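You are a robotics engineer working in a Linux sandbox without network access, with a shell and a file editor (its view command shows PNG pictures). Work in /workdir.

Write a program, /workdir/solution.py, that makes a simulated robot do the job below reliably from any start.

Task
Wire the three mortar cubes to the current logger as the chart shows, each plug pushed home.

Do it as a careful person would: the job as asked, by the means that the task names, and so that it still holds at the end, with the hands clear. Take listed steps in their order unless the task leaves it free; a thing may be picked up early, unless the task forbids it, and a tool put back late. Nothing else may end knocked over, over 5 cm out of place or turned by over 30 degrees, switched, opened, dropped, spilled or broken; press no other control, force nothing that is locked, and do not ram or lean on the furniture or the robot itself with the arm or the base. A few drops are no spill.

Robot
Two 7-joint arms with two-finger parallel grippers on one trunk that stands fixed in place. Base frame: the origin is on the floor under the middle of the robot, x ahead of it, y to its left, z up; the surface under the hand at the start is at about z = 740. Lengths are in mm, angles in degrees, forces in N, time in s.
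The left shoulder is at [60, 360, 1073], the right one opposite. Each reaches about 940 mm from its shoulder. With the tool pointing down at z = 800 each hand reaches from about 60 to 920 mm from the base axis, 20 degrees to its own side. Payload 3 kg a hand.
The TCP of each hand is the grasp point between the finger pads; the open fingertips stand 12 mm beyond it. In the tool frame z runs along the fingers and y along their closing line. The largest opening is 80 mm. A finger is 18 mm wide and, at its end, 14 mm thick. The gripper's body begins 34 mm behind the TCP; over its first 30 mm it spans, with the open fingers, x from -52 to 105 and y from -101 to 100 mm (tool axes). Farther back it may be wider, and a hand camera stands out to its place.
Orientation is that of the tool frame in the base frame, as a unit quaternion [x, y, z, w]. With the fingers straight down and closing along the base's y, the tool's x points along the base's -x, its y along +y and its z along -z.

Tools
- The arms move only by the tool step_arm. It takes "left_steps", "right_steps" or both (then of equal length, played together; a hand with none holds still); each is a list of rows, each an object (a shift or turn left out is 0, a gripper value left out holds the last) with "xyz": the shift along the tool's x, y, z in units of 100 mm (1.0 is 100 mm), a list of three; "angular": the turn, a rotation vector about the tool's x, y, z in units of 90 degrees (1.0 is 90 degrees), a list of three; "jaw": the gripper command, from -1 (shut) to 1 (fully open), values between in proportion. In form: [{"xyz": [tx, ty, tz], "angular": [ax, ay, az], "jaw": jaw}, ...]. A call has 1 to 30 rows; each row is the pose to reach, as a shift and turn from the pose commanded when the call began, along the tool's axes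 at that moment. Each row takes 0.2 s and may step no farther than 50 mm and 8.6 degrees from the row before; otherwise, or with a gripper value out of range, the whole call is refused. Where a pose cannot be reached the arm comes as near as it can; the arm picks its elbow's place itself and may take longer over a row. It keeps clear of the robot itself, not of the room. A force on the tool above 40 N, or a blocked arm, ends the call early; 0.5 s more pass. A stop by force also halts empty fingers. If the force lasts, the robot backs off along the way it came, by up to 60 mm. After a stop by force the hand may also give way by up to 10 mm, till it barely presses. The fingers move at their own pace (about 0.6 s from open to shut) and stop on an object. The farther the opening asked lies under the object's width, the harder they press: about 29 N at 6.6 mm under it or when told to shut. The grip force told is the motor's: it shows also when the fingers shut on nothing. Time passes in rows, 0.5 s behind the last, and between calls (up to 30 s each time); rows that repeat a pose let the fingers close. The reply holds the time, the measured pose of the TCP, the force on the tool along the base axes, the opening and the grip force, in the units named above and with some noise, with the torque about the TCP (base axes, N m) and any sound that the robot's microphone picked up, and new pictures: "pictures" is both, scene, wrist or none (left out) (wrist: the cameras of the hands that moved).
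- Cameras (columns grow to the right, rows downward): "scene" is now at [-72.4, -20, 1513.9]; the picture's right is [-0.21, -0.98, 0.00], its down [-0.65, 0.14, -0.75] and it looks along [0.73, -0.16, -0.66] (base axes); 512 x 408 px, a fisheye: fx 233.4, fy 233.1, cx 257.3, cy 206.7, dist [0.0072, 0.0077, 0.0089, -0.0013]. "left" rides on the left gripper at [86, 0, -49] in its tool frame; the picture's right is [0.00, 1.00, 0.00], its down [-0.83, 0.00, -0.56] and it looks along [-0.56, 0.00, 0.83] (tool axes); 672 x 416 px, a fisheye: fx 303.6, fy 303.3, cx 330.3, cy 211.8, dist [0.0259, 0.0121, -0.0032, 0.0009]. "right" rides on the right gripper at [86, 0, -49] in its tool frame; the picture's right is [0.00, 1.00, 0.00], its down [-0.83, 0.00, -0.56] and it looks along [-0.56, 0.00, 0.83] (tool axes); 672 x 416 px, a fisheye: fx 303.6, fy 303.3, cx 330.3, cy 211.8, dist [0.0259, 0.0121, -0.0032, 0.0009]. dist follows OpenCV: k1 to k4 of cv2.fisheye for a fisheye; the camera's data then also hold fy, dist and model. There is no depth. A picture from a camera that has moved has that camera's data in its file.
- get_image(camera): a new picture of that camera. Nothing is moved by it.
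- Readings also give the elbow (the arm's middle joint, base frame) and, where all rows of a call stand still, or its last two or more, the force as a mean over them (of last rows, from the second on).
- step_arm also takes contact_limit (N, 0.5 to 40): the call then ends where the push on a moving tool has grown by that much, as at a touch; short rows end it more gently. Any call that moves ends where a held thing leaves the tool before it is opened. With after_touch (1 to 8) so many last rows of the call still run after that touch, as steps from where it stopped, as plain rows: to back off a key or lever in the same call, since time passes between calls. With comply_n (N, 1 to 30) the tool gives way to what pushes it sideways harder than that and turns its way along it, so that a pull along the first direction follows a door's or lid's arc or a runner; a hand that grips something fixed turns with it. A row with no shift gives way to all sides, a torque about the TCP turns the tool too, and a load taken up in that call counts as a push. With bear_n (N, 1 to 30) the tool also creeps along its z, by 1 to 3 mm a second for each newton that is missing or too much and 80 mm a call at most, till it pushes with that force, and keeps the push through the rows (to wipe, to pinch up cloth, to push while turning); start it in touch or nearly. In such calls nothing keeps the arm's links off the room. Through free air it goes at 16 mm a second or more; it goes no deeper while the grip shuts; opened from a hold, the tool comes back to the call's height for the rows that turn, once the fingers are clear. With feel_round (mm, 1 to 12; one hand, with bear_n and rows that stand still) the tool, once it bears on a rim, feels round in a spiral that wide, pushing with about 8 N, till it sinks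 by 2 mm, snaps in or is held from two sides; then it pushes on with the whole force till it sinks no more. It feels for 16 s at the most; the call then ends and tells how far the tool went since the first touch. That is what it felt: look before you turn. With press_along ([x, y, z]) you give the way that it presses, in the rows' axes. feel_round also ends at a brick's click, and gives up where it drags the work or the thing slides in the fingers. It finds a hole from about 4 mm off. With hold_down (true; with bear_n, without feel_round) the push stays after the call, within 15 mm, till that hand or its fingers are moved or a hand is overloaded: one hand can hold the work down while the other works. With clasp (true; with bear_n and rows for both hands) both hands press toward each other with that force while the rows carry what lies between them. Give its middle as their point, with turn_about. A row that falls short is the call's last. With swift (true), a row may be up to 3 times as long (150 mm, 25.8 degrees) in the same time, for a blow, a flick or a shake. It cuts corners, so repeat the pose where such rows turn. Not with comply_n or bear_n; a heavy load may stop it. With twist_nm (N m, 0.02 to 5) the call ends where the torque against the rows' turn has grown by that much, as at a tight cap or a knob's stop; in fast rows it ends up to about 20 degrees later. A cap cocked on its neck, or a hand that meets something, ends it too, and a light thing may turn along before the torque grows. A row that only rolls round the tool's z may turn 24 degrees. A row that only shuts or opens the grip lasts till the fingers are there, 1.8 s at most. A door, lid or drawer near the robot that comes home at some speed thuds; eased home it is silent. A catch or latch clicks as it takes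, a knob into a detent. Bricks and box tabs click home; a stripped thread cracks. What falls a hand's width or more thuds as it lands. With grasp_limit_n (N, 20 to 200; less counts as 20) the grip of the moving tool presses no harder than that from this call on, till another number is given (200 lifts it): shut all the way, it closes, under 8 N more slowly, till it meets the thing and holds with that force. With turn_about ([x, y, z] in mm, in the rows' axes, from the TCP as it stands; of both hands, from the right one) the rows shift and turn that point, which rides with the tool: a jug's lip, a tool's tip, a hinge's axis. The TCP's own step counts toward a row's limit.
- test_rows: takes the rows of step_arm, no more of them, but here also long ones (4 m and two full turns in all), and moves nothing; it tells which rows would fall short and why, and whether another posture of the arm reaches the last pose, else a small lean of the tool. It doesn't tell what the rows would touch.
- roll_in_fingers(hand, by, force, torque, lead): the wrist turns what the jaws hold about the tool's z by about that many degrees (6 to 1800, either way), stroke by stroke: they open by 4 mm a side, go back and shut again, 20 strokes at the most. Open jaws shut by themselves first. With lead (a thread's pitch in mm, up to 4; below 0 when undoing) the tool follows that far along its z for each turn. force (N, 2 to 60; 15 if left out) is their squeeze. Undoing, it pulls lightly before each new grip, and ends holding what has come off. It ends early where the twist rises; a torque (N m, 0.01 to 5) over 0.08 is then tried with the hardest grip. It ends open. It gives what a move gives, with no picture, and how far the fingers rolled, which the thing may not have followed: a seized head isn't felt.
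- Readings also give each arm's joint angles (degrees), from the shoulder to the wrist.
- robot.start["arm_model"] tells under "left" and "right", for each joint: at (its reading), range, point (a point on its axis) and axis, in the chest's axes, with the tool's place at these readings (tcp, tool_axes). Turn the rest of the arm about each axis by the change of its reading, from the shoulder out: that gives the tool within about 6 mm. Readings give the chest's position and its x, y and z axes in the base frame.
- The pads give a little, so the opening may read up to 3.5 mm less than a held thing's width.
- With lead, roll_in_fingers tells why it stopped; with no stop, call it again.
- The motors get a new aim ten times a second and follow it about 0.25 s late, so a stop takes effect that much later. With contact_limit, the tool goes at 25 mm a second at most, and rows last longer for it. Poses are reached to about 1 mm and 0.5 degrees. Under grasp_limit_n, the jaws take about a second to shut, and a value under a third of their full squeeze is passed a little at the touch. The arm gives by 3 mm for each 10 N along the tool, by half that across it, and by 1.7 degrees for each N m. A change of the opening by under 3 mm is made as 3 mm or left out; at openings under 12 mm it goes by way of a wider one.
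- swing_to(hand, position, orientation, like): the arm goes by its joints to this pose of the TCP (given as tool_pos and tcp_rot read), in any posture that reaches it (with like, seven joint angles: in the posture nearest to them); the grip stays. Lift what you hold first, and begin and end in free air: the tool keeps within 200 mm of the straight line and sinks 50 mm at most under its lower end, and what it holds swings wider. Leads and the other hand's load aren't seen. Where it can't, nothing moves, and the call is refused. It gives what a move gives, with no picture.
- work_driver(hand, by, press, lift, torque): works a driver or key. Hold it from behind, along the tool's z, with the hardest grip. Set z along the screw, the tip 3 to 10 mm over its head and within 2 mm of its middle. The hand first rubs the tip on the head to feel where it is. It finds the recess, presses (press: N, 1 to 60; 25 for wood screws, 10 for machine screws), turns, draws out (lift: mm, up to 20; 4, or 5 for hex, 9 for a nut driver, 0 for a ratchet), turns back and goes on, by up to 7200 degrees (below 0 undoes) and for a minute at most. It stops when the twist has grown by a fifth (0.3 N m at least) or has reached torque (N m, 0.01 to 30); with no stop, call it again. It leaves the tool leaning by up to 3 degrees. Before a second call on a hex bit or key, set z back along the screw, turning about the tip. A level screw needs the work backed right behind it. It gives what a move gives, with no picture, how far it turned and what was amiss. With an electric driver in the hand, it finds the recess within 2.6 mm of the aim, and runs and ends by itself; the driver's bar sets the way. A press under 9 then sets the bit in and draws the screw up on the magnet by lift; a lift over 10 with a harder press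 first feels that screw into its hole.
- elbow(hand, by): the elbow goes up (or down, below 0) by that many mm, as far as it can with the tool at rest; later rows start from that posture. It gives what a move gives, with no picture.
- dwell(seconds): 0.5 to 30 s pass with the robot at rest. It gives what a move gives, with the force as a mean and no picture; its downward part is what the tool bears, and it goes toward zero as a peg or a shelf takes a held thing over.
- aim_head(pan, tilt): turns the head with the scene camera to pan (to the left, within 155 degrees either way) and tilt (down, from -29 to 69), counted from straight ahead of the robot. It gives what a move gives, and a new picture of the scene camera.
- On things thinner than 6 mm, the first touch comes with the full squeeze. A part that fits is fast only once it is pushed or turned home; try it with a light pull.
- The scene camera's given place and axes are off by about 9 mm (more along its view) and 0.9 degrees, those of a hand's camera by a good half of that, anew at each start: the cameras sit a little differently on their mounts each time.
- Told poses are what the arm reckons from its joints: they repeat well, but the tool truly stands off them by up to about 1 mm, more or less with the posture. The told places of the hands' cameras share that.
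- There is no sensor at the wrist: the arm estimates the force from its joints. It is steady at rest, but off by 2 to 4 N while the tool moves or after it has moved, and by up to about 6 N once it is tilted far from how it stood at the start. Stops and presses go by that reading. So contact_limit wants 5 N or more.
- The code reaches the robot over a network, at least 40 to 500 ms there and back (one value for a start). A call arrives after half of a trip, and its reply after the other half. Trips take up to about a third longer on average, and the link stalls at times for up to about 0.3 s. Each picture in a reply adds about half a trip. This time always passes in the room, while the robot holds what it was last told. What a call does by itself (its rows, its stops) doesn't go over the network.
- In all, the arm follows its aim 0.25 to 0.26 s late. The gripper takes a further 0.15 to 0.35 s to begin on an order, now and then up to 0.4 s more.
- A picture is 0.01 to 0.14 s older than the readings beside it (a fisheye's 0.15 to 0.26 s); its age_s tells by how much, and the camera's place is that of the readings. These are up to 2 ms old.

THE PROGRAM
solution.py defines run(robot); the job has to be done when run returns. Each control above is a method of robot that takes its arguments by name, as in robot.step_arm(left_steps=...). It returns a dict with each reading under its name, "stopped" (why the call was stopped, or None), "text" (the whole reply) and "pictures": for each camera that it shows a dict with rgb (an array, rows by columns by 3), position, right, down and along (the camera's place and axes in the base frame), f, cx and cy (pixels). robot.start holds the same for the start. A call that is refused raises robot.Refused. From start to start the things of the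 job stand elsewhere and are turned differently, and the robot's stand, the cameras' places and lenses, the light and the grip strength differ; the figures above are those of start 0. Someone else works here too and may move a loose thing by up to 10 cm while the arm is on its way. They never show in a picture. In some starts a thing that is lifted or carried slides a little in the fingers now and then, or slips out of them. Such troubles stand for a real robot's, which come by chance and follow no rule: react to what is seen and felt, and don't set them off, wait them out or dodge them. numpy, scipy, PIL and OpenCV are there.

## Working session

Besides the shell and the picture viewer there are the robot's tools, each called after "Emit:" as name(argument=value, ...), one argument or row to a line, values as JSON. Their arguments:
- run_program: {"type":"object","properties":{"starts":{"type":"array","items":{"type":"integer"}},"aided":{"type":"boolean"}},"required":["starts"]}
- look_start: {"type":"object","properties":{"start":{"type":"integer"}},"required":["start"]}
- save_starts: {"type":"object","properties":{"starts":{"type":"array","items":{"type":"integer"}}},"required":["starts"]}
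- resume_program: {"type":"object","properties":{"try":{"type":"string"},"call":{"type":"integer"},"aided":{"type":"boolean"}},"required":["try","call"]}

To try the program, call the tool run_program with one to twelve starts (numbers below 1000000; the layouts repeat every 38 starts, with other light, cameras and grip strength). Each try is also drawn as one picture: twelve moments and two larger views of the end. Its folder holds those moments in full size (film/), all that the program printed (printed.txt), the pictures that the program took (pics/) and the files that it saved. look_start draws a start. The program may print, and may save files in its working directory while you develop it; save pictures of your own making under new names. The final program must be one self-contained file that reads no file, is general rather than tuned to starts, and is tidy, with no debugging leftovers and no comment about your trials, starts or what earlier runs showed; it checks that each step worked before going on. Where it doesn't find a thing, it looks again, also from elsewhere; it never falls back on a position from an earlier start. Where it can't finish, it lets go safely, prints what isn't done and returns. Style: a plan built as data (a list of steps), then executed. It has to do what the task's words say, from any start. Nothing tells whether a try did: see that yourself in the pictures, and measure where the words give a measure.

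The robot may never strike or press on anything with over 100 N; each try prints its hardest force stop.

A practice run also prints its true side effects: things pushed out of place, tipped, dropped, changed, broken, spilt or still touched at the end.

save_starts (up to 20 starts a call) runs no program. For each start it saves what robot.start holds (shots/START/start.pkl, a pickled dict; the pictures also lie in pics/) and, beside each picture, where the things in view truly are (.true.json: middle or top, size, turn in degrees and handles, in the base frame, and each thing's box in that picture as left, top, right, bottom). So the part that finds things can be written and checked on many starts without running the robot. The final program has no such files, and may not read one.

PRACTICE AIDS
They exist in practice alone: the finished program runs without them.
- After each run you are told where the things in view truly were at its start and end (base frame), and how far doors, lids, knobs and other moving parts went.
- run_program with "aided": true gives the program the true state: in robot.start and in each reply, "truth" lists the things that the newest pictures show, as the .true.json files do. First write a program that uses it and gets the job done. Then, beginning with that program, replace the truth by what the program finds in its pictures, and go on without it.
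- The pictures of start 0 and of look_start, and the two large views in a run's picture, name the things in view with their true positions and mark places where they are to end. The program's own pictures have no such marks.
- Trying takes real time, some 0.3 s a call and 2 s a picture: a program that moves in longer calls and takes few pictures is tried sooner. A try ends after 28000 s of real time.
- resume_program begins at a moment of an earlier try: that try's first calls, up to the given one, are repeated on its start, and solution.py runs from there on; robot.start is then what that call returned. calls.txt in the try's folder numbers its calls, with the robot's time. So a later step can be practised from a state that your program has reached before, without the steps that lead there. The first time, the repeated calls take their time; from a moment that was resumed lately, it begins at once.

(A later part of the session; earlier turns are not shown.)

```bash
cd /workdir; cat src/a_head.py src/b_rig.py
```

```text
import collections
import contextlib
import functools
import itertools
import math

import cv2
import numpy as np
from scipy import ndimage, optimize
from scipy.spatial.transform import Rotation

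HANDS = ("left", "right")
SIDE = {"left": 1.0, "right": -1.0}
TABLE_Z = 740.0
UP = np.array([0.0, 0.0, 1.0])


class Setback(Exception):
    """Something that kept a step from being done this time."""


# ---------------------------------------------------------------- geometry

def unit(v):
    v = np.asarray(v, float)
    return v / np.maximum(np.linalg.norm(v, axis=-1, keepdims=True), 1e-9)


def heading(yaw):
    """The level direction that is turned by yaw degrees from the base's x."""
    return np.array([math.cos(math.radians(yaw)), math.sin(math.radians(yaw)), 0.0])


def yaw_of(v):
    return math.degrees(math.atan2(v[1], v[0]))


def wrap(angle):
    return (angle + 180.0) % 360.0 - 180.0


def tool_axes(yaw=0.0, tilt=0.0, roll=0.0):
    """Fingers down, facing along yaw with the camera behind; tilt puts the fingertips ahead."""
    return Rotation.from_euler("ZYX", [yaw, -tilt, roll], degrees=True).as_matrix() @ np.diag([-1.0, 1.0, -1.0])


def angles_of(axes):
    yaw, pitch, roll = Rotation.from_matrix(axes @ np.diag([-1.0, 1.0, -1.0])).as_euler("ZYX", degrees=True)
    return np.array([yaw, -pitch, roll])


class View:
    """A fisheye picture with its camera; mount is the correction of the camera's seat (mm, radians)."""

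    def __init__(self, data, hand=None, mount=None):
        self.hand = hand
        self.rgb = np.ascontiguousarray(data["rgb"])
        u, _, v = np.linalg.svd(np.array([data["right"], data["down"], data["along"]], float).T)
        self.told = (np.array(data["position"], float), u @ v)
        self.f = np.array([data["f"], data["fy"]], float)
        self.c = np.array([data["cx"], data["cy"]], float)
        self.k = np.array(data["dist"], float)
        self.seat(np.zeros(6) if mount is None else mount)

    def seat(self, mount):
        position, axes = self.told
        self.position = position + axes @ mount[:3]
        self.axes = axes @ Rotation.from_rotvec(mount[3:]).as_matrix()

    def rings(self):
        return find_rings(self)

    def _stretch(self, angle):
        a = angle * angle
        return 1 + a * (self.k[0] + a * (self.k[1] + a * (self.k[2] + a * self.k[3])))

    def project(self, points):
        q = (np.asarray(points, float) - self.position) @ self.axes
        radius = np.maximum(np.hypot(q[..., 0], q[..., 1]), 1e-9)
        angle = np.arctan2(radius, q[..., 2])
        return q[..., :2] * (angle * self._stretch(angle) / radius)[..., None] * self.f + self.c

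    def ray(self, pixels):
        m = (np.asarray(pixels, float) - self.c) / self.f
        bent = np.maximum(np.linalg.norm(m, axis=-1), 1e-9)
        angle = bent
        for _ in range(8):
            angle = bent / self._stretch(angle)
        return np.concatenate([m * (np.sin(angle) / bent)[..., None], np.cos(angle)[..., None]], -1) @ self.axes.T

    def meet(self, pixels, point, normal):
        """Where the pixels' rays meet a plane."""
        rays = self.ray(pixels)
        return self.position + rays * (((point - self.position) @ normal) / (rays @ normal))[..., None]

    def inside(self, pixels, margin=2.0):
        height, width = self.rgb.shape[:2]
        x, y = pixels[..., 0], pixels[..., 1]
        in_circle = np.hypot(x - self.c[0], y - self.c[1]) < 0.5 * width - 12.0
        return in_circle & (x > margin) & (y > margin) & (x < width - 1 - margin) & (y < height - 1 - margin)

    def behind_fingers(self, points):
        """Whether points lie in the part of the picture that the hand's own fingers can cover."""
        pixels = self.project(points) - self.c
        aside = np.abs(pixels[..., 0])
        return (pixels[..., 1] > 78.0 + 1.4 * np.maximum(aside - 190.0, 0.0))

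    def sample(self, points):
        """The colours seen at a 2-D array of points, and which of the points are in the picture."""
        pixels = self.project(points).astype(np.float32)
        colours = cv2.remap(self.rgb.astype(np.float32), pixels[..., 0], pixels[..., 1], cv2.INTER_LINEAR,
                            borderMode=cv2.BORDER_REPLICATE)
        return colours, self.inside(pixels)


def grid(origin, row_step, column_step, rows, columns):
    return (np.asarray(origin, float) + np.arange(rows)[:, None, None] * np.asarray(row_step, float)
            + np.arange(columns)[None, :, None] * np.asarray(column_step, float))


# ---------------------------------------------------------------- motion

REACH = 711.0                   # from the shoulder to the wrist, a little short of stretched
WRIST_BACK, WRIST_ASIDE = 207.0, 88.0       # the wrist's place behind the TCP and off the tool's axis
WRIST_MIDDLE = -45.0            # of the last joint's range
WRIST_EASY = 150.0              # how far it turns from there without help from the elbow


class Rig:
    """The robot with its latest readings; poses are (position, (yaw, tilt, roll)) in the base frame."""

    def __init__(self, robot):
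        self.robot = robot
        self.state = robot.start
        self.mount = {hand: np.zeros(6) for hand in HANDS}
        self.shoulder = {hand: np.add(robot.start["chest position"], robot.start["arm_model"][hand]["point"][1])
                         for hand in HANDS}
        self.aim = {hand: (self.position(hand), self.axes(hand)) for hand in HANDS}
        self.snaps = 0

    def call(self, name, **arguments):
        reply = getattr(self.robot, name)(**arguments)
        if "left_tool_pos" in reply:
            self.state = reply
        self.snaps += "snap" in str(reply.get("heard"))
        return reply

    def position(self, hand):
        return np.array(self.state[hand + "_tool_pos"], float)

    def axes(self, hand):
        return Rotation.from_quat(self.state[hand + "_tcp_rot"]).as_matrix()

    def bearing(self, hand, position):
        return yaw_of(position - self.shoulder[hand])

    def angles(self, hand):
        """The commanded yaw, tilt and roll, with the yaw counted as far round as the wrist has turned."""
        position, axes = self.aim[hand]
        angles = angles_of(axes)
        turned = self.bearing(hand, position) + SIDE[hand] * self.state[hand + "_joint angles"][6]
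        angles[0] = turned + wrap(angles[0] - turned)
        return angles

    def wrist_yaw(self, hand, position, yaw):
        """The count of a yaw that lies nearest to the wrist's range."""
        middle = self.bearing(hand, position) + SIDE[hand] * WRIST_MIDDLE
        return middle + wrap(yaw - middle)

    def strain(self, hand, position, yaw):
        """By how many degrees the elbow has to help the wrist to this yaw."""
        return max(abs(wrap(yaw - self.bearing(hand, position) - SIDE[hand] * WRIST_MIDDLE)) - WRIST_EASY, 0.0)

    def spare_reach(self, hand, position, angles):
        along = tool_axes(*angles)[:, 2]
        arm = position - WRIST_BACK * along - self.shoulder[hand]
        wrist = arm - WRIST_ASIDE * unit(arm - (arm @ along) * along)
        return REACH - np.linalg.norm(wrist) - 2.0 * self.strain(hand, position, angles[0])

    def within_reach(self, hand, position, angles):
        """The position, drawn toward the shoulder as far as is needed."""
        short = max(10.0 - self.spare_reach(hand, position, angles), 0.0)
        return position - short * heading(self.bearing(hand, position))

    def width(self, hand):
        return float(self.state[hand + "_gripper_width"])

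    def force(self, hand):
        return np.array(self.state[hand + "_contact_force"], float)

    def _poses(self, paths, step):
        """Poses a row apart along the hands' paths, leg by leg together; what is None stays as it was."""
        now = {hand: (self.aim[hand][0], self.angles(hand)) for hand in paths}
        poses = {hand: [] for hand in paths}
        for leg in itertools.zip_longest(*paths.values(), fillvalue=(None, None)):
            goals = {hand: [old if new is None else np.asarray(new, float) for old, new in zip(now[hand], goal)]
                     for hand, goal in zip(paths, leg)}
            count = max(max(1, math.ceil(np.linalg.norm(goals[hand][0] - now[hand][0]) / step),
                            math.ceil(np.linalg.norm(goals[hand][1] - now[hand][1]) / 7.5)) for hand in paths)
            for hand, share in itertools.product(paths, np.arange(1, count + 1) / count):
                position, angles = (old + share * (new - old) for old, new in zip(now[hand], goals[hand]))
                poses[hand].append((position, tool_axes(*angles)))
            now = goals
        return poses

    def _rows(self, hand, poses, opening):
        position, axes = self.aim[hand]
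        rows = [{"xyz": ((goal - position) @ axes / 100.0).tolist(),
                 "angular": (Rotation.from_matrix(axes.T @ turned).as_rotvec(degrees=True) / 90.0).tolist()}
                for goal, turned in poses]
        return rows if opening is None else [dict(row, jaw=opening / 40.0 - 1.0) for row in rows]

    def _follow(self, hand, pose, lost):
        """Keeps track of the commanded pose, which rows count from, leaning on the measured one."""
        position, axes = pose
        share = 1.0 if lost else 0.3 if np.linalg.norm(self.force(hand)) < 5.0 else 0.0
        if share and np.linalg.norm(self.position(hand) - position) > 3.0:
            share = 1.0
        slip = Rotation.from_matrix(axes.T @ self.axes(hand)).as_rotvec()
        self.aim[hand] = (position + share * (self.position(hand) - position),
                          axes @ Rotation.from_rotvec(share * slip).as_matrix())

    def go(self, paths, step=42.0, opening=None, rest=0, look=False, **options):
        """Moves one or both hands along their paths, then rests for some rows; gives the last reply.

        A move that feels its way may end early; any other has to arrive."""
        poses = self._poses(paths, step)
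        count = max(map(len, poses.values())) + rest + (1 if look else 0)
        poses = {hand: some + some[-1:] * (count - len(some)) for hand, some in poses.items()}
        turning = any(turn is not None for path in paths.values() for _, turn in path)
        size = 22 if turning else 30
        at_rest = {hand: self.force(hand) for hand in paths}
        limit = options.pop("contact_limit", None)
        for first in range(0, count, size):
            if limit:
                borne = max(np.linalg.norm(self.force(hand) - at_rest[hand]) for hand in paths)
                options["contact_limit"] = max(limit - float(borne), 5.0)
            part = {hand: some[first:first + size] for hand, some in poses.items()}
            rows = {hand + "_steps": self._rows(hand, some, opening) for hand, some in part.items()}
            pictures = "wrist" if look and first + size >= count else "none"
            reply = self.call("step_arm", pictures=pictures, **rows, **options)
            short = "out of reach" in reply["text"]
            ended = reply["stopped"] or short and any(np.linalg.norm(self.position(hand) - some[-1][0]) > 7.0
                                                      for hand, some in part.items())
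            for hand, some in part.items():
                self._follow(hand, some[-1], lost=reply["stopped"] or short or "bear_n" in options)
            if ended and not (reply["stopped"] and options):
                raise Setback(reply["stopped"] or "a place was out of reach")
            if ended:
                break
        return reply

    def swing(self, hand, position, angles):
        """Goes through free air by the joints, which puts the elbow into the arm's upright plane."""
        first, axes = -SIDE[hand] * self.bearing(hand, position), tool_axes(*angles)
        like = [first, 0.0, 0.0, 120.0, 0.0, 60.0, first + SIDE[hand] * self.wrist_yaw(hand, position, angles[0])]
        try:
            reply = self.call("swing_to", hand=hand, position=[float(value) for value in position],
                              orientation=Rotation.from_matrix(axes).as_quat().tolist(), like=like)
            self._follow(hand, (np.array(position, float), axes), lost=reply["stopped"])
        except self.robot.Refused as refusal:
            note(" swing refused", hand, position, refusal)
            self.move(hand, position, angles)

    def haul(self, hand, position, angles=None, limit=5.0):
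        """Moves slowly, ready to stop; goes on after a passing tug, and gives False where it is held again."""
        stops = []
        while self.move(hand, position, angles, step=18.0, contact_limit=limit)["stopped"]:
            here = self.position(hand)
            note("  tug", here, self.force(hand), "to", np.array(position), "call", len(LOG))
            if len(stops) > 8 or sum(np.linalg.norm(here - stop) < 15.0 for stop in stops) > 1:
                return False
            stops.append(here)
        return True

    def move(self, hand, position=None, angles=None, **options):
        return self.go({hand: [(position, angles)]}, **options)

    def shift(self, hand, by, **options):
        return self.move(hand, self.aim[hand][0] + by, **options)

    def press(self, hand, along, force, rows, **options):
        """Lets the tool creep along a direction till it bears with that force."""
        along = (unit(along) @ self.aim[hand][1]).tolist()
        return self.move(hand, rest=rows - 1, bear_n=force, press_along=along, **options)

    def view(self, hand, reply=None):
        if reply is None or hand not in reply["pictures"]:
            reply = self.call("get_image", camera=hand)
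        return View(reply["pictures"][hand], hand, self.mount[hand])

    def look(self, poses, **options):
        """Brings hands to their poses and gives their cameras' views."""
        reply = self.go({hand: [pose] for hand, pose in poses.items()}, look=True, **options)
        return [self.view(hand, reply) for hand in poses]
```

```bash
cd /workdir; cat src/c_sockets.py
```

```text
# ---------------------------------------------------------------- sockets

RING_EDGES = (2.2, 4.3, 8.0)    # radii of a socket's hole and of its coloured ring
PAIR_GAP = 44.0                 # from a red socket to its black neighbour
SOCKET_HEIGHTS = (40.0, 60.0)   # above the table: of the logger, of a cube
LABEL = (55.0, 0.0, 40.0)       # of the white label on a cube: behind, left of and above the middle of its sockets
LABEL_HALF = 18.0


def ring_pattern(radius, blur):
    hole, inner, outer = (0.5 + 0.5 * np.tanh((radius - edge) / blur) for edge in RING_EDGES)
    return hole - inner + outer


def fit_ring(view, centre, yaw=0.0):
    """Fits a socket's ring near a point of an upright face; gives its place, colour and the fit's quality."""
    reach = RING_EDGES[2] + 2.5
    across = heading(yaw + 90)
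    corners = view.project([centre + reach * (a * across + b * UP) for a in (-1, 1) for b in (-1, 1)])
    if not view.inside(corners).all():
        return None
    (x0, y0), (x1, y1) = corners.min(0).astype(int), corners.max(0).astype(int) + 1
    pixels = np.stack(np.meshgrid(np.arange(x0, x1 + 1), np.arange(y0, y1 + 1)), -1).reshape(-1, 2)
    pixels = pixels[np.linalg.norm(view.meet(pixels, centre, heading(yaw)) - centre, axis=1) < reach]
    if len(pixels) < 60:
        return None
    colours = view.rgb[pixels[:, 1], pixels[:, 0]].astype(float)
    rays = view.ray(pixels)

    def radii(p):
        middle, normal = centre + p[0] * across + p[1] * UP, heading(yaw + 10 * p[3])
        hits = view.position + rays * (((middle - view.position) @ normal) / (rays @ normal))[:, None]
        return np.linalg.norm(hits - middle, axis=1) / p[2]

    shade = colours[:, 1] - colours[:, 1].mean()
    shade /= shade.std() + 1e-6

    def misfit(p):
        pattern = ring_pattern(radii(p), 0.2 + abs(p[4]))
        pattern = (pattern - pattern.mean()) / (pattern.std() + 1e-6)
        return np.append(pattern - shade, 0.3 * p[3])

    fit = optimize.least_squares(misfit, [0, 0, 1, 0, 0.6], max_nfev=15, xtol=1e-3, ftol=1e-3)
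    radius = radii(fit.x)
    band, around = colours[(radius > 5.0) & (radius < 7.3)], colours[radius > 8.8]
    if min(len(band), len(around)) < 5 or not 0.7 < fit.x[2] < 1.4:
        return None
    tint = np.median(band, 0) / np.maximum(np.median(around, 0), 1)
    middle = centre + fit.x[0] * across + fit.x[1] * UP
    return {"view": view, "pixel": view.project(middle), "red": tint[0] > tint[1] + 0.2,
            "place": view.position + (middle - view.position) / fit.x[2],
            "quality": 1 - np.mean(fit.fun[:-1] ** 2) / 2 if tint[1] < 0.75 else 0.0}


def find_rings(view):
    """All socket rings in a view, sought on upright planes at a series of distances."""
    template = ring_pattern(np.hypot(*np.mgrid[-10:11, -10:11]), 0.9).astype(np.float32)
    found = []
    for distance in 90.0 * 1.13 ** np.arange(15):
        half = int(1.2 * distance)
        origin = np.array([view.position[0] + distance, view.position[1] + half, TABLE_Z + 95])
        points = grid(origin, -UP, (0, -1, 0), 85, 2 * half)
        colours, seen = view.sample(points)
        score = cv2.matchTemplate(np.ascontiguousarray(colours[..., 1]), template, cv2.TM_CCOEFF_NORMED)
        peaks = (score > 0.55) & (score == ndimage.maximum_filter(score, 11)) & seen[10:-10, 10:-10]
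        found += [(score[r, c], points[r + 10, c + 10]) for r, c in zip(*np.nonzero(peaks))]
    rings, tried = [], []
    for _, centre in sorted(found, key=lambda item: -item[0])[:80]:
        pixel = view.project(centre)
        if all(np.linalg.norm(pixel - other) > 5 for other in tried):
            tried.append(pixel)
            ring = fit_ring(view, centre)
            if ring and ring["quality"] > 0.8:
                rings.append(ring)
    return rings


def ring_pairs(rings):
    """Red rings with their black neighbours, placed by the gap between them and by their being level."""
    pairs = []
    for red, black in itertools.product([r for r in rings if r["red"]], [r for r in rings if not r["red"]]):
        gap = red["place"] - black["place"]
        if abs(gap[1] - PAIR_GAP) < 24 and abs(gap[0]) < 45 and abs(gap[2]) < 24:
            view = red["view"]
            rays = view.ray([red["pixel"], black["pixel"]])
            spots = rays / -rays[:, 2:]
            places = view.position + spots * PAIR_GAP / np.linalg.norm(spots[0] - spots[1])
            if 22 < places[0, 2] - TABLE_Z < 78 and abs(wrap(yaw_of(places[0] - places[1]) - 90)) < 55:
                pairs.append({"rings": (red, black), "places": places})
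    return pairs


def pair_groups(views):
    """The sightings of each pair of sockets, from left to right, with the nearest sighting first."""
    pairs = [pair for view in views for pair in ring_pairs(view.rings)]
    groups = []
    for pair in sorted(pairs, key=lambda p: np.linalg.norm(p["places"][0] - p["rings"][0]["view"].position)):
        near = [g for g in groups if (np.abs((g[0]["places"] - pair["places"]).mean(0)) < (45, 35, 30)).all()]
        if near:
            near[0].append(pair)
        else:
            groups.append([pair])
    return sorted(groups, key=lambda group: -group[0]["places"][0, 1])


def adjust(tracks, places, mounts, height_spread):
    """Fits the rings' places and both cameras' seats to all sightings; each view may be off a little."""
    views = list({id(ring["view"]): ring["view"] for track in tracks for ring in track}.values())
    seen = [[(i, ring["pixel"]) for i, track in enumerate(tracks) for ring in track if ring["view"] is view]
            for view in views]
    seen = [(np.array([i for i, _ in some]), np.array([pixel for _, pixel in some])) for some in seen]
    seat_spread = np.array([4.0] * 3 + [0.007] * 3)
    view_spread = np.array([0.25] * 3 + [0.0006] * 3)
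    size = 3 * len(tracks)

    def misfit(x):
        points, seats, slips = x[:size].reshape(-1, 3), x[size:size + 12].reshape(2, 6), x[size + 12:].reshape(-1, 6)
        errors = []
        for view, (numbers, pixels), slip in zip(views, seen, slips):
            view.seat(seats[HANDS.index(view.hand)] * seat_spread + slip * view_spread)
            error = (view.project(points[numbers]) - pixels) / 0.2
            errors.append((error / (1 + np.sum(error ** 2, 1, keepdims=True) / 9) ** 0.25).ravel())
        return np.concatenate(errors + [x[size:], (points[:, 2] - places[:, 2]) / height_spread])

    start = np.concatenate([np.ravel(places)] + [mounts[hand] / seat_spread for hand in HANDS]
                           + [np.zeros(6 * len(views))])
    x = optimize.least_squares(misfit, start, max_nfev=25, ftol=1e-4).x
    misfit(x)
    return x[:size].reshape(-1, 3), dict(zip(HANDS, x[size:size + 12].reshape(2, 6) * seat_spread))


def fit_label(view, place, yaws, reach, cell):
    """The best fit of a cube's square label near a place: its quality, middle and yaw."""
    span = np.arange(-LABEL_HALF - 5, LABEL_HALF + 5.1, cell)
    radius = np.maximum(*np.abs(np.meshgrid(span, span))).astype(np.float32)
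    template, border = np.tanh(LABEL_HALF - radius), (radius > LABEL_HALF - 4.5).astype(np.float32)
    size, half, fits = len(span) + 2 * int(reach / cell), len(span) // 2, []
    for yaw in yaws:
        ahead, left = cell * heading(yaw), cell * heading(yaw + 90)
        points = grid(place - (size // 2) * (ahead + left), ahead, left, size, size)
        colours, seen = view.sample(points)
        score = cv2.matchTemplate(np.ascontiguousarray(colours[..., 1]), template, cv2.TM_CCOEFF_NORMED, mask=border)
        score = np.nan_to_num(score, posinf=0.0) * seen[half:-half, half:-half]
        row, column = np.unravel_index(np.argmax(score), score.shape)
        fits.append((float(score[row, column]), points[row + half, column + half], yaw))
    return max(fits, key=lambda fit: fit[0])


class Thing:
    """A cube or the logger, known by its row of sockets: red, black, red and so on from the left."""

    def __init__(self, places):
        self.middle = places.mean(0)
        self.yaw = yaw_of(places[0] - places[-1]) - 90
        self.offsets = (places - self.middle) @ heading(self.yaw + 90)
        self.plugged = [False] * len(places)
        self.is_logger = len(places) > 2
        self.name = "the logger" if self.is_logger else "a cube"
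        self.channels = ()          # the names of the logger's pairs of sockets
        self.backed = False         # whether it has been pushed against the rail

    def point(self, depth, left, up=0.0):
        return self.middle + depth * heading(self.yaw) + left * heading(self.yaw + 90) + up * UP

    def socket(self, index):
        return self.point(0.0, self.offsets[index])

    def socket_name(self, index):
        return f"channel {self.channels[index // 2]} of the logger" if self.is_logger else self.name

    def blocks(self):
        """The room that the thing and its plugs take: (near, far, right, left, top) about its face."""
        cube = [(0, 25, -41, 41, 95), (25, 125, -50, 50, 100), (60, 100, -36, 36, 130)]
        body = [(0, 120, -144, 144, 80)] if self.is_logger else cube
        top = self.middle[2] - TABLE_Z + PLUG_RADIUS
        return body + [(-45, 0, left - 6, left + 6, top) for left, used in zip(self.offsets, self.plugged) if used]

    def hulls(self):
        """The corners of what hides the table from a camera."""
        return [np.array([self.point(a, b, TABLE_Z + c - self.middle[2]) for a in (near - 2, far + 300 * (near >= 0))
                          for b in (right - 1, left + 1) for c in (0 if near >= 0 else top - 12, top)])
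                for near, far, right, left, top in self.blocks()]

    def gap(self, points):
        """How far points, or the nearest of them, stay from the thing."""
        depth, side = (points - self.middle) @ heading(self.yaw), (points - self.middle) @ heading(self.yaw + 90)
        return min(np.max([near - depth, depth - far, right - side, side - left, points[..., 2] - TABLE_Z - top], 0).min()
                   for near, far, right, left, top in self.blocks())

    def ring_shows(self, views, index):
        return any(np.linalg.norm(view.project(self.socket(index)) - ring["pixel"]) < 6 for view in views for ring in view.rings)

    def shows(self, views):
        """Whether the views show most of the free sockets, or a cube's label, where they are thought to be."""
        return 2 * sum(self.ring_shows(views, i) for i in self.free()) >= len(self.free()) or not self.is_logger and any(
            fit_label(view, self.point(*LABEL), [self.yaw], 4, 1.0)[0] > 0.64 for view in views)

    def locate(self, views, others, reach, plugs=()):
        """Finds the thing again by its free sockets and by the plugs in it, within reach of where it was.

        Gives the sockets that were seen."""
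        taken = [other.socket(i) for other in others for i in range(len(other.offsets))]
        spots = [(plug["socket"], (plug["colour"] == "red", True), 1e-6) for plug in plugs]
        for view in views:
            for ring in view.rings:
                spot = view.meet(ring["pixel"], self.middle, UP)
                ratio = np.linalg.norm(spot - view.position) / np.linalg.norm(ring["place"] - view.position)
                if abs(ratio - 1) < 0.14 and all(np.linalg.norm(view.project(p) - ring["pixel"]) > 6 for p in taken):
                    spots.append((spot, (ring["red"], False), np.linalg.norm(spot - view.position) ** -2))
        kinds = [(i % 2 == 0, used) for i, used in enumerate(self.plugged)]
        best, least = [], 0.0
        for (anchor, kind, _), i, turn in itertools.product(spots, range(len(kinds)), np.arange(-36, 37, 2.0)):
            across = heading(self.yaw + turn + 90)
            middle = anchor - self.offsets[i] * across
            moved = np.linalg.norm(middle - self.middle)
            if kind == kinds[i] and moved < reach:
                hits = [(j, spot, weight) for j in range(len(kinds)) for spot, other, weight in spots
                        if other == kinds[j] and np.linalg.norm(spot - middle - self.offsets[j] * across) < 5.0]
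                cost = moved / 150 + abs(turn) / 90 - len({hit[0] for hit in hits})
                if cost < least:
                    best, least = hits, cost
        if best:
            numbers, places, weights = (np.array(column) for column in zip(*best))
            centre, offset = np.average(places, 0, weights), np.average(self.offsets[numbers], 0, weights)
            if len(set(numbers)) > 1:
                self.yaw = yaw_of((weights * (self.offsets[numbers] - offset)) @ (places - centre)) - 90
            self.middle = centre - offset * heading(self.yaw + 90)
        return {hit[0] for hit in best}

    def square_up(self, view, anchor=None):
        """Takes a cube's turn from the label on its top, about the socket that was seen; gives whether it showed."""
        _, place, yaw = fit_label(view, self.point(*LABEL), self.yaw + np.arange(-42, 43, 7.0), 40, 46 / 30)
        quality, place, yaw = fit_label(view, place, yaw + np.arange(-6, 7.0), 3, 0.5)
        pivot, (depth, left, up) = place, LABEL
        if anchor is not None:
            pivot, depth, left, up = self.socket(anchor), 0.0, self.offsets[anchor], 0.0
            quality *= abs(np.linalg.norm(place - pivot) - np.linalg.norm(self.point(*LABEL) - pivot)) < 4
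            yaw = yaw_of(place - pivot) + math.degrees(math.atan2(left, LABEL[0]))
        note("  label", self.name, round(quality, 2), round(yaw, 1), "was", round(self.yaw, 1))
        if quality > 0.62:
            self.yaw = yaw
            self.middle = self.middle + pivot - self.point(depth, left, up)
        return quality > 0.62

    def free(self):
        return {i for i, used in enumerate(self.plugged) if not used}

    def glare(self, view, index):
        """How light the middle of a socket looks against the face; a plug that is home covers it."""
        column = grid(self.point(0.0, self.offsets[index] + 2.0, 13.0), -0.5 * UP, -heading(self.yaw + 90), 50, 5)
        colours, seen = view.sample(column)
        if not seen.all():
            return math.nan
        shade = colours[..., 1].mean(1)
        shade /= shade[:5].max()
        top = int(np.argmax(shade < 0.6))
        return float(shade[top + 4:top + 26].max()) if shade[top] < 0.6 else 1.0
```

```bash
cd /workdir; cat src/d_plugs.py src/e_chart.py src/f_grips.py
```

```text
# ---------------------------------------------------------------- leads

COLOURS = ("red", "black")
PLUG_RADIUS = 5.5
PLUG_Z = TABLE_Z + PLUG_RADIUS
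BODY_LENGTH = 30.0              # a plug's place is the middle of its body
PIN_LENGTH = 18.0
CONE_LENGTH = 11.0


class Plan:
    """A view laid flat at the height of the plugs, with how red and how black each spot is against the table."""

    def __init__(self, view, low, high, hidden=(), cell=1.0, z=PLUG_Z):
        self.view, self.cell, self.low, self.z = view, cell, np.array(low[:2], float), z
        rows, columns = ((np.array(high[:2]) - self.low) / cell).astype(int)
        self.points = grid((*self.low, z), (cell, 0, 0), (0, cell, 0), rows, columns)
        rgb, seen = view.sample(self.points)
        self.rgb = cv2.GaussianBlur(rgb, (0, 0), 0.5 / cell)
        covered = np.zeros(seen.shape, np.uint8)
        for corners in hidden:
            cv2.fillConvexPoly(covered, cv2.convexHull(self.cells(corners)[:, ::-1].round().astype(np.int32)), 1)
        self.seen = seen & (covered == 0) & ~view.behind_fingers(self.points)
        coarse = cv2.resize(cv2.GaussianBlur(rgb, (0, 0), 1.5 / cell), None, fx=cell / 2, fy=cell / 2, interpolation=cv2.INTER_AREA)
        level = cv2.morphologyEx(coarse[..., 1], cv2.MORPH_CLOSE, cv2.getStructuringElement(cv2.MORPH_ELLIPSE, (23, 23)))
        level = np.maximum(cv2.resize(cv2.GaussianBlur(level, (0, 0), 1.5), (columns, rows)), 1.0)
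        bright = np.percentile(level[self.seen], 80) if self.seen.any() else 255.0
        self.table = self.seen & (level > 0.5 * bright)
        bare = self.table & (self.rgb[..., 1] > 0.9 * level) & (level > 0.8 * bright)
        cast = np.median(self.rgb[bare][:, 0] / self.rgb[bare][:, 1]) if bare.any() else 1.0
        green, red = self.rgb[..., 1] / level, self.rgb[..., 0] / (level * cast)
        reds = np.clip((red - green - 0.1) / 0.38, 0, 1)
        blacks = np.clip((0.76 - red) / 0.4, 0, 1) * np.clip(1.3 - 6 * (red - green), 0, 1)
        self.mask = {"red": reds * self.table, "black": blacks * self.table}
        self.dark = np.maximum(np.clip((0.8 - green) / 0.42, 0, 1), reds) * self.table
        self.bare = (self.table & (self.dark < 0.4)).astype(np.float32)

    def cells(self, points):
        """Row and column at which the camera sees these points."""
        eye = self.view.position
        offset = np.asarray(points, float) - eye
        flat = eye[:2] + offset[..., :2] * ((self.z - eye[2]) / np.minimum(offset[..., 2:], -5.0))
        return (flat - self.low) / self.cell

    def front_edge(self):
        """The x at which the top begins: the strongest step in shade that runs straight across the plan."""
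        shade = ndimage.uniform_filter1d(np.log(self.rgb[:170, :, 1] + 8), 11, axis=0)
        steps = np.where(self.seen[:-12][:158], shade[12:] - shade[:-12], 0.0)
        return float(self.low[0] + self.cell * (np.argmax(np.abs(steps.mean(1))) + 6))

    def read(self, layer, points):
        cells = self.cells(points)
        return ndimage.map_coordinates(layer, [cells[..., 0], cells[..., 1]], order=1, output=np.float32)


def plug_outline(places, axes, eye):
    """Points just inside and just outside the outlines of plugs as seen from eye, and points on their bodies."""
    sight = unit(places - eye)
    side = unit(np.cross(axes, sight))
    along = np.sum(axes * sight, -1, keepdims=True)
    slant = along / np.sqrt(np.maximum(1 - along ** 2, 0.05))
    half, margin = BODY_LENGTH / 2, 1.4
    flank = [(s, sign * PLUG_RADIUS, 0, sign, 0) for s in np.linspace(-half + 2, half - 2, 7) for sign in (-1, 1)]
    cone = [(-half - s, sign * (4.3 - 0.19 * s), 0, sign, 0) for s in (5.0, 7.5, 10.0) for sign in (-1, 1)]
    front = [(half, w, 1, 0, math.sqrt(PLUG_RADIUS ** 2 - w ** 2)) for w in (-4.2, -3.6, -3.0, 3.0, 3.6, 4.2)]
    body = [(s, w, 0, 0, 0) for s in np.linspace(-half + 2, half - 2, 5) for w in (-2.5, 0, 2.5)]
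    s, w, out_s, out_w, bulge = np.array(flank + cone + front + body).T
    s = s + bulge * np.abs(slant)
    edge = places[..., None, :] + s[..., None] * axes[..., None, :] + w[:, None] * side[..., None, :]
    outward = ((out_s * np.sqrt(1 + slant ** 2))[..., None] * axes[..., None, :]
               + out_w[:, None] * side[..., None, :]) * margin
    count = len(flank + cone + front)
    return (edge - outward)[..., :count, :], (edge + outward)[..., :count, :], edge[..., count:, :]


def plug_score(plan, colour, places, axes):
    """How well plugs of a colour with these places and axes fit a plan: about 1 for a free plug."""
    inner, outer, body = plug_outline(places, axes, plan.view.position)
    own = plan.mask[colour]
    edges = plan.read(own, inner) - plan.read(own, outer)
    filled = 0.6 * plan.read(own, body) + 0.4 * plan.read(plan.dark, body)
    return (0.4 * edges[..., :14].mean(-1) + 0.25 * edges[..., 14:20].mean(-1) + 0.35 * edges[..., 20:].mean(-1)
            - 1.5 * (1 - filled.mean(-1)))


def level_axes(yaws):
    yaws = np.radians(yaws)
    return np.stack([np.cos(yaws), np.sin(yaws), np.zeros_like(yaws)], -1)


def refine_plug(plan, colour, place, yaw):
    """Climbs from a rough pose of a lying plug to the one that fits best."""
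    moves = np.array(list(itertools.product((-1, 0, 1), repeat=3)), float)
    for size in (1.6, 1.6, 0.8, 0.8, 0.4, 0.4, 0.2):
        places = place + size * (1.5 * moves[:, :1] * heading(yaw) + 0.7 * moves[:, 1:2] * heading(yaw + 90))
        yaws = yaw + 2.5 * size * moves[:, 2]
        scores = plug_score(plan, colour, places, level_axes(yaws))
        best = int(np.argmax(scores))
        place, yaw = places[best], yaws[best]
    return {"colour": colour, "place": place, "yaw": wrap(yaw), "score": float(scores[best]), "plan": plan}


def overlap(a, b):
    """Whether two plug fits lie on the same body."""
    offset = a["place"] - b["place"]
    return any(abs(offset @ heading(p["yaw"])) < 24 and abs(offset @ heading(p["yaw"] + 90)) < 8.5 for p in (a, b))


def distinct(plugs):
    kept = []
    for plug in sorted(plugs, key=lambda p: -p["score"]):
        if not any(overlap(plug, other) for other in kept):
            kept.append(plug)
    return kept


def on_table(plan, plug):
    """Whether the table shows on both sides of a plug, as it does not along its edges."""
    sides = [grid(plug["place"] - 12 * heading(plug["yaw"]) + side * heading(plug["yaw"] + 90), 4 * heading(plug["yaw"]),
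                  side / 3 * heading(plug["yaw"] + 90), 7, 6) for side in (-9.0, 9.0)]
    return all(plan.read(plan.bare, points).mean() > 0.1 for points in sides)


def find_plugs(plan, least=0.25):
    """The plugs that lie on the table in a plan."""
    plugs = []
    yaws = np.arange(0.0, 360.0, 10.0)
    for colour in COLOURS:
        thick = cv2.GaussianBlur(plan.mask[colour].astype(np.float32), (0, 0), 3.0 / plan.cell)
        spacing = int(round(2 / plan.cell))
        seeds = plan.points[::spacing, ::spacing][thick[::spacing, ::spacing] > 0.66]
        if len(seeds) > 1500:
            seeds = seeds[::len(seeds) // 1500 + 1]
        if not len(seeds):
            continue
        scores = plug_score(plan, colour, np.repeat(seeds[:, None], len(yaws), 1),
                            np.repeat(level_axes(yaws)[None], len(seeds), 0))
        tried = []
        for index in np.argsort(-scores, axis=None)[:600]:
            seed, turn = np.unravel_index(index, scores.shape)
            if scores[seed, turn] < least - 0.3 or len(tried) > 40:
                break
            if all(np.linalg.norm(seeds[seed] - place) > 8 or abs(wrap(yaws[turn] - yaw)) > 35 for place, yaw in tried):
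                tried.append((seeds[seed], yaws[turn]))
                plugs.append(refine_plug(plan, colour, seeds[seed], yaws[turn]))
    return distinct([plug for plug in plugs if plug["score"] > least and on_table(plan, plug)])


def seated_plugs(view, thing):
    """The plugs at the height of a thing's sockets that point its way, each with the place of its socket."""
    plan = Plan(view, thing.middle[:2] - (150, 250), thing.middle[:2] + (60, 250), cell=0.7, z=thing.middle[2])
    return [dict(plug, socket=plug["place"] + (BODY_LENGTH / 2 - 3.5) * heading(plug["yaw"]))
            for plug in find_plugs(plan, 0.5) if abs(wrap(plug["yaw"] - thing.yaw)) < 35]


STRIDE = 4.0                    # of a traced cable


def trace(plan, colour, start, yaw, length, width=250):
    """Follows a cable by a beam search; gives for each stride the beam's points, yaws, costs and forerunners."""
    layer = np.clip(1.6 * plan.mask[colour] + 0.45 * plan.dark, 0, 1)
    layer = np.where(plan.table, layer * (1 - 0.55 * (plan.mask[colour] < 0.3 * plan.dark)), 0.55).astype(np.float32)
    turns = np.array([-18.0, -10.0, -4.0, 0.0, 4.0, 10.0, 18.0])
    points, yaws, costs = np.array([start], float), np.array([yaw], float), np.zeros(1)
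    beams = []
    for _ in range(int(length / STRIDE)):
        before = np.repeat(np.arange(len(points)), len(turns))
        bend = np.tile(turns, len(points))
        yaws = yaws[before] + bend
        points = points[before] + STRIDE * level_axes(yaws)
        costs = costs[before] + (1 - plan.read(layer, points)) + (bend / 16.0) ** 2
        order = np.argsort(costs)
        keys = np.column_stack([points[order, :2] / 1.5, yaws[order] % 360 / 8.0]).round().astype(np.int64)
        kept = order[np.sort(np.unique(keys @ (1 << 24, 1 << 8, 1), return_index=True)[1])[:width]]
        points, yaws, costs = points[kept], yaws[kept], costs[kept]
        beams.append((points, yaws, costs, before[kept]))
    return beams


def tail(plug):
    return plug["place"] - (BODY_LENGTH / 2 + CONE_LENGTH) * heading(plug["yaw"])


def own_cable(plan, plug, length):
    """Points along a plug's cable, from the plug on, each with the yaw that leads to the plug."""
    path, index = [], 0
    for points, yaws, _, before in reversed(trace(plan, plug["colour"], tail(plug), plug["yaw"] + 180, length + 40)):
        path.append((points[index], wrap(yaws[index] + 180)))
        index = before[index]
    path = path[::-1][:int(length / STRIDE)]
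    return list(itertools.takewhile(lambda item: plan.read(plan.table.astype(np.float32), item[0][None])[0] > 0.5, path))


def pairings(items):
    """All ways to sort items into pairs."""
    if not items:
        yield []
    for i in range(1, len(items)):
        for rest in pairings(items[1:i] + items[i + 1:]):
            yield [(items[0], items[i])] + rest


def facing(lead):
    return unit(heading(lead[0]["yaw"]) + heading(lead[1]["yaw"]))


def unlike(a, b):
    """How little two plugs look like the two ends of a folded lead."""
    offset = a["place"] - b["place"]
    return math.hypot(np.linalg.norm(offset) - 40, offset @ facing((a, b)), 0.5 * wrap(a["yaw"] - b["yaw"]))


def apart(a, b):
    return math.hypot(np.linalg.norm((a["place"] - b["place"])[:2]), 0.5 * wrap(a["yaw"] - b["yaw"]))


def chance_of(end, plug):
    """How likely a loose end is to lie as this plug does: most stay put, and those that were stirred go farthest."""
    def density(pose, spread):
        return math.exp(-apart(pose, plug) / spread) / (8 * math.pi * spread ** 3)

    if end["sent"]:
        return 0.1 * density(end, 2.5) + 0.4 * density(end["sent"], 5.0) + 0.5 * density(end["sent"], 50.0)
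    still, spread = (0.15, 60.0) if end["stirred"] else (0.7, 25.0)
    return still * density(end, 2.5) + (1 - still) * density(end, spread)


def follow(ends, plugs):
    """Tells which of the plugs now seen is which loose end; None for an end that does not show."""
    costs = np.full((len(ends), len(plugs) + len(ends)), 12.0)
    for (i, end), (j, plug) in itertools.product(enumerate(ends), enumerate(plugs)):
        gain = 25 * (min(plug["score"], 0.8) - 0.25)
        costs[i, j] = -math.log(chance_of(end, plug)) - gain if end["colour"] == plug["colour"] else 1e3
    return [plugs[j] if j < len(plugs) else None for j in optimize.linear_sum_assignment(costs)[1]]


# ---------------------------------------------------------------- reading

PRINT_CELL = 0.5                # of a flattened picture of print
LETTERS, DIGITS = "ABC", "123"
STROKES = {"A": [(8, 95), (45, 5), (55, 5), (92, 95), (80, 68), (20, 68)],
           "B": [(12, 48), (65, 48), (82, 28), (65, 7), (12, 7), (12, 93), (68, 93), (88, 72), (65, 48)],
           "C": [(88, 27), (72, 8), (35, 8), (12, 32), (12, 68), (35, 92), (72, 92), (88, 72)],
           "1": [(12, 24), (50, 6), (54, 6), (54, 93), (8, 93), (92, 93)],
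           "2": [(14, 26), (30, 8), (65, 7), (86, 24), (78, 45), (16, 82), (12, 93), (90, 93)],
           "3": [(14, 24), (32, 7), (66, 7), (84, 26), (68, 45), (42, 48), (70, 52), (88, 72), (68, 92), (30, 92), (12, 75)]}


def flat_print(view, middle, yaw, width, height, lean=0.0):
    """How dark and how red the print is on a standing sheet, against the paper about it."""
    right, down = -PRINT_CELL * heading(yaw + 90), -PRINT_CELL * unit(UP + lean * heading(yaw))
    rows, columns = int(height / PRINT_CELL), int(width / PRINT_CELL)
    rgb, seen = view.sample(grid(middle - rows / 2 * down - columns / 2 * right, down, right, rows, columns))
    rgb = cv2.GaussianBlur(rgb, (0, 0), 0.8)
    shade = rgb / np.maximum(cv2.blur(cv2.morphologyEx(rgb, cv2.MORPH_CLOSE, np.ones((21, 21), np.uint8)), (9, 9)), 1.0)
    return (1 - shade[..., 1]) * seen, (shade[..., 0] - shade[..., 1]) * seen


def outline(ink):
    """A character's shape, whatever its size and weight."""
    shape = cv2.GaussianBlur(cv2.resize(ink.astype(np.float32), (12, 16), interpolation=cv2.INTER_AREA), (0, 0), 0.9)
    return unit((shape - shape.mean()).ravel())


@functools.cache
def specimen(character):
    return outline(cv2.polylines(np.zeros((100, 100), np.uint8), [np.array(STROKES[character], np.int32)], False, 255, 17))


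def last_character(ink):
    """The shape of the rightmost character in a line of print, or None."""
    blots = ndimage.label(ink > max(0.6 * np.percentile(ink, 98), 0.15))[0]
    boxes = [(rows, columns) for rows, columns in ndimage.find_objects(blots)
             if 7 < (rows.stop - rows.start) * PRINT_CELL < 24 and 0 < rows.start and rows.stop < ink.shape[0]
             and 0.25 < (columns.stop - columns.start) / (rows.stop - rows.start) < 1.7]
    return outline(ink[max(boxes, key=lambda box: box[1].start)]) if boxes else None


def spell(sightings, characters):
    """Which of the characters each of as many places shows, from the shapes seen there; None if that is in doubt."""
    sightings = [[shape for shape in shapes if shape is not None] for shapes in sightings]
    if sum(not shapes for shapes in sightings) > 1:
        return None
    fits = [{c: sum(shape @ specimen(c) for shape in shapes) / max(len(shapes), 1) for c in characters} for shapes in sightings]
    scores = sorted((sum(fit[c] for fit, c in zip(fits, order)), order) for order in itertools.permutations(characters))
    note("  spelt", scores[-1], round(scores[-1][0] - scores[-2][0], 2))
    return scores[-1][1] if scores[-1][0] > max(1.0, scores[-2][0] + 0.25) else None


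def names_above(views, thing, left, width):
    """The shapes seen last in the line of print above a pair of sockets, in the views that face it best."""
    middle = thing.point(0.0, left, 21.0)
    facing_it = [view for view in views if view.inside(view.project(middle), 40.0) and not view.behind_fingers(middle)]
    facing_it.sort(key=lambda view: -unit(middle - view.position) @ heading(thing.yaw) / np.linalg.norm(middle - view.position))
    return [last_character(flat_print(view, middle, thing.yaw, width, 26.0)[0]) for view in facing_it[:3]]


def chart_links(view, middle):
    """The channel that the chart joins to each cube, by the names at the ends of its red lines; None if unreadable."""
    ink, red = flat_print(view, middle, 0.0, 560.0, 260.0, lean=0.55)
    blots = ndimage.label(red > 0.17)[0]
    rows = []
    for number, (_, columns) in enumerate(ndimage.find_objects(blots), 1):
        y, x = np.nonzero(blots[:, columns] == number)
        length = columns.stop - columns.start
        if length * PRINT_CELL > 45 and len(x) / length * PRINT_CELL < 5.5:
            slope, height = np.polyfit(x, y, 1)
            windows = [(height + slope * (start + 0.5 * span) * length, columns.start + start * length, span * length)
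                       for start, span in ((-0.45, 0.44), (1.3, 0.5))]
            rows.append([last_character(ink[max(int(y - 0.1 * length), 0):int(y + 0.19 * length), max(int(x), 0):int(x + span)])
                         for y, x, span in windows])
    rows = [row for row in rows if all(shape is not None for shape in row)]
    if len(rows) == len(LETTERS):
        letters, digits = (spell([[row[side]] for row in rows], names) for side, names in enumerate((LETTERS, DIGITS)))
        if letters and digits:
            return dict(zip(letters, digits))
    return None


# ---------------------------------------------------------------- choosing grips

FINGER_LENGTH = 12.0            # beyond the TCP
FINGER_WIDTH = 18.0
FINGER_THICKNESS = 14.0
CABLE = 3.5


def hand_points(opening):
    """Points over the outside of fingers, gripper and camera, in the tool frame."""
    half = opening / 2
    fingers = [(x, side * (half + y), z) for x in (-10, 10) for side in (-1, 1)
               for y, z in ((0, 12), (8, 12), (15, 12), (0, -10), (10, -10), (20, -10), (0, -34), (14, -34), (28, -34))]
    body = [(side * x, y, z) for y in np.linspace(-102, 102, 19) for side in (-1, 1)
            for x, z in ((7, -35), (21, -35), (24, -55), (26, -75), (28, -100))]
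    fittings = [(x, y, z) for y in (-17, -6, 6, 17)
                for x, z in ((-52, -90), (-52, -70), (-52, -49), (-36, -49), (70, -40), (90, -36), (108, -50))]
    return np.array(fingers + body + fittings, float)


def room(things, position, angles, opening):
    """How far a hand in this pose stays from the things."""
    points = position + hand_points(opening) @ tool_axes(*angles).T
    return min(thing.gap(points) for thing in things)


class Grip:
    """Fingers standing on the table about a spot; rise is how far they keep above it as they shut."""

    def __init__(self, spot, yaw, tilt, opening, kind="plug", trouble=0.0, rise=0.0):
        self.spot, self.angles, self.opening = np.array(spot, float), (yaw, tilt, 0.0), opening
        self.kind, self.trouble, self.rise = kind, trouble, rise
        lean = math.radians(tilt)
        height = TABLE_Z + FINGER_LENGTH * math.cos(lean) + FINGER_WIDTH / 2 * math.sin(lean)
        back = (height + rise - PLUG_Z) * math.tan(lean)
        self.position = np.array([spot[0], spot[1], height]) - back * heading(yaw)

    def room(self, things):
        return room(things, self.position, self.angles, self.opening)

    def spare_reach(self, rig, hand):
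        return rig.spare_reach(hand, self.position, self.angles)


def patch(spot, yaw, along, across):
    """A grid of points a millimetre apart about a spot, over ranges along and across a yaw."""
    return grid(spot + along[0] * heading(yaw) + across[0] * heading(yaw + 90), heading(yaw), heading(yaw + 90),
                int(along[1] - along[0]) + 1, int(across[1] - across[0]) + 1)


def litter(plan, layer, spot, yaw, along, across):
    """The dark area in square millimetres to the left and to the right of a spot."""
    return np.array([np.sum(plan.read(layer, patch(spot, yaw, along, span)) > 0.55)
                     for span in (across, (-across[1], -across[0]))])


def clutter_about(plan, plug):
    """What lies about a plug, and of that what is as thick as a plug."""
    offset = plan.points - plug["place"]
    along, across = offset @ heading(plug["yaw"]), np.abs(offset @ heading(plug["yaw"] + 90))
    clutter = plan.dark * ~((across < np.where(along < 17, 7.5, 4.5)) & (along > -28) & (along < 35))
    disc = cv2.getStructuringElement(cv2.MORPH_ELLIPSE, (int(7 / plan.cell) | 1,) * 2)
    return clutter, cv2.morphologyEx(clutter.astype(np.float32), cv2.MORPH_OPEN, disc)


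def crossed(plan, plug, clutter, along):
    """How likely it is that a cable lies across this stretch of a plug."""
    other = plan.mask[COLOURS[plug["colour"] == "red"]]
    if litter(plan, other, plug["place"], plug["yaw"], (along[0], min(along[1], 12)), (0, 2)).min() > 3:
        return 1.0
    wider = (along[0] - 4, along[1] + 4)
    own = clutter * (plan.mask[plug["colour"]] > 0.4)
    return 0.6 * (litter(plan, own, plug["place"], plug["yaw"], wider, (8, 10)).min() > 2)


def plug_grips(plan, plug, tilts):
    """The ways to take a lying plug by its body: so that it can be plugged in, or otherwise only to move it."""
    clutter, thick = clutter_about(plan, plug)
    grips = []
    manners = ((0, 22.0), (0, 17.0), (180, 22.0), (150, 32.0), (210, 32.0))
    for along, (turn, opening) in itertools.product((-4.0, -1.0, -7.0, -10.0, 4.0, 10.0), manners):
        spot, yaw = plug["place"] + along * heading(plug["yaw"]), wrap(plug["yaw"] + turn)
        zone = (-10, 10), (5, opening / 2 + FINGER_THICKNESS + 1)
        cables, plugs = (litter(plan, layer, spot, yaw, *zone).sum() for layer in (clutter, thick))
        trouble = (0.25 * (cables > 4) + 0.003 * cables + min(plugs / 15, 2.5) + 0.01 * abs(along + 4)
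                   + 0.01 * abs(22 - opening) + 2.0 * crossed(plan, plug, clutter, (along - 11, along + 11)))
        rise = CABLE + 0.3 if cables > 4 else 0.0
        grips += [Grip(spot, yaw, tilt, opening, "move" if turn or along > 0 else "plug", trouble, rise) for tilt in tilts]
    return grips


def cable_grips(plan, plug, path):
    """The ways to pinch a plug's cable; the best are near the plug, where nothing else lies beside it."""
    return [Grip(spot, yaw, 4.0, 15.0, "cable", STRIDE * number / 130
                 + litter(plan, plan.dark, spot, yaw, (-11, 11), (5.5, 22)).sum() / 12)
            for number, (spot, yaw) in enumerate(path) if number % 2 == 0]


def rakes(plan, plug, path):
    """Where shut fingers can be set down behind a plug or its cable to draw it away from the things."""
    clutter, _ = clutter_about(plan, plug)
    stations = [(plug["place"] + along * heading(plug["yaw"]), plug["yaw"], 9.5, trouble)
                for along, trouble in ((-12, 0.0), (-22, 0.02), (0, 0.05), (20, 0.5))]
    stations += [(spot, yaw, 5.0, 0.1 + STRIDE * number / 100) for number, (spot, yaw) in enumerate(path) if number % 2]
    grips = []
    for spot, yaw, clear, trouble in stations:
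        slant = abs(math.sin(math.radians(yaw)))
        if slant > 0.55:
            behind = spot + (FINGER_WIDTH / 2 + (clear + FINGER_THICKNESS * math.sqrt(1 - slant ** 2)) / slant, 0, 0)
            trouble += min(litter(plan, clutter, behind, 0.0, (-9, 9), (0, 14)).sum() / 100, 0.6)
            grips += [Grip(behind, 0.0, tilt, 0.0, "rake", trouble + tilt / 500) for tilt in (20.0, 30.0)]
    return grips


def bare_share(plans, place, yaw):
    """How much of the table about a plug that lay there would be bare."""
    points = patch(place, yaw, (-42, 40), (-32, 32))[::2, ::2]
    return np.mean(np.max([plan.read(plan.bare, points) for plan in plans], 0))
```

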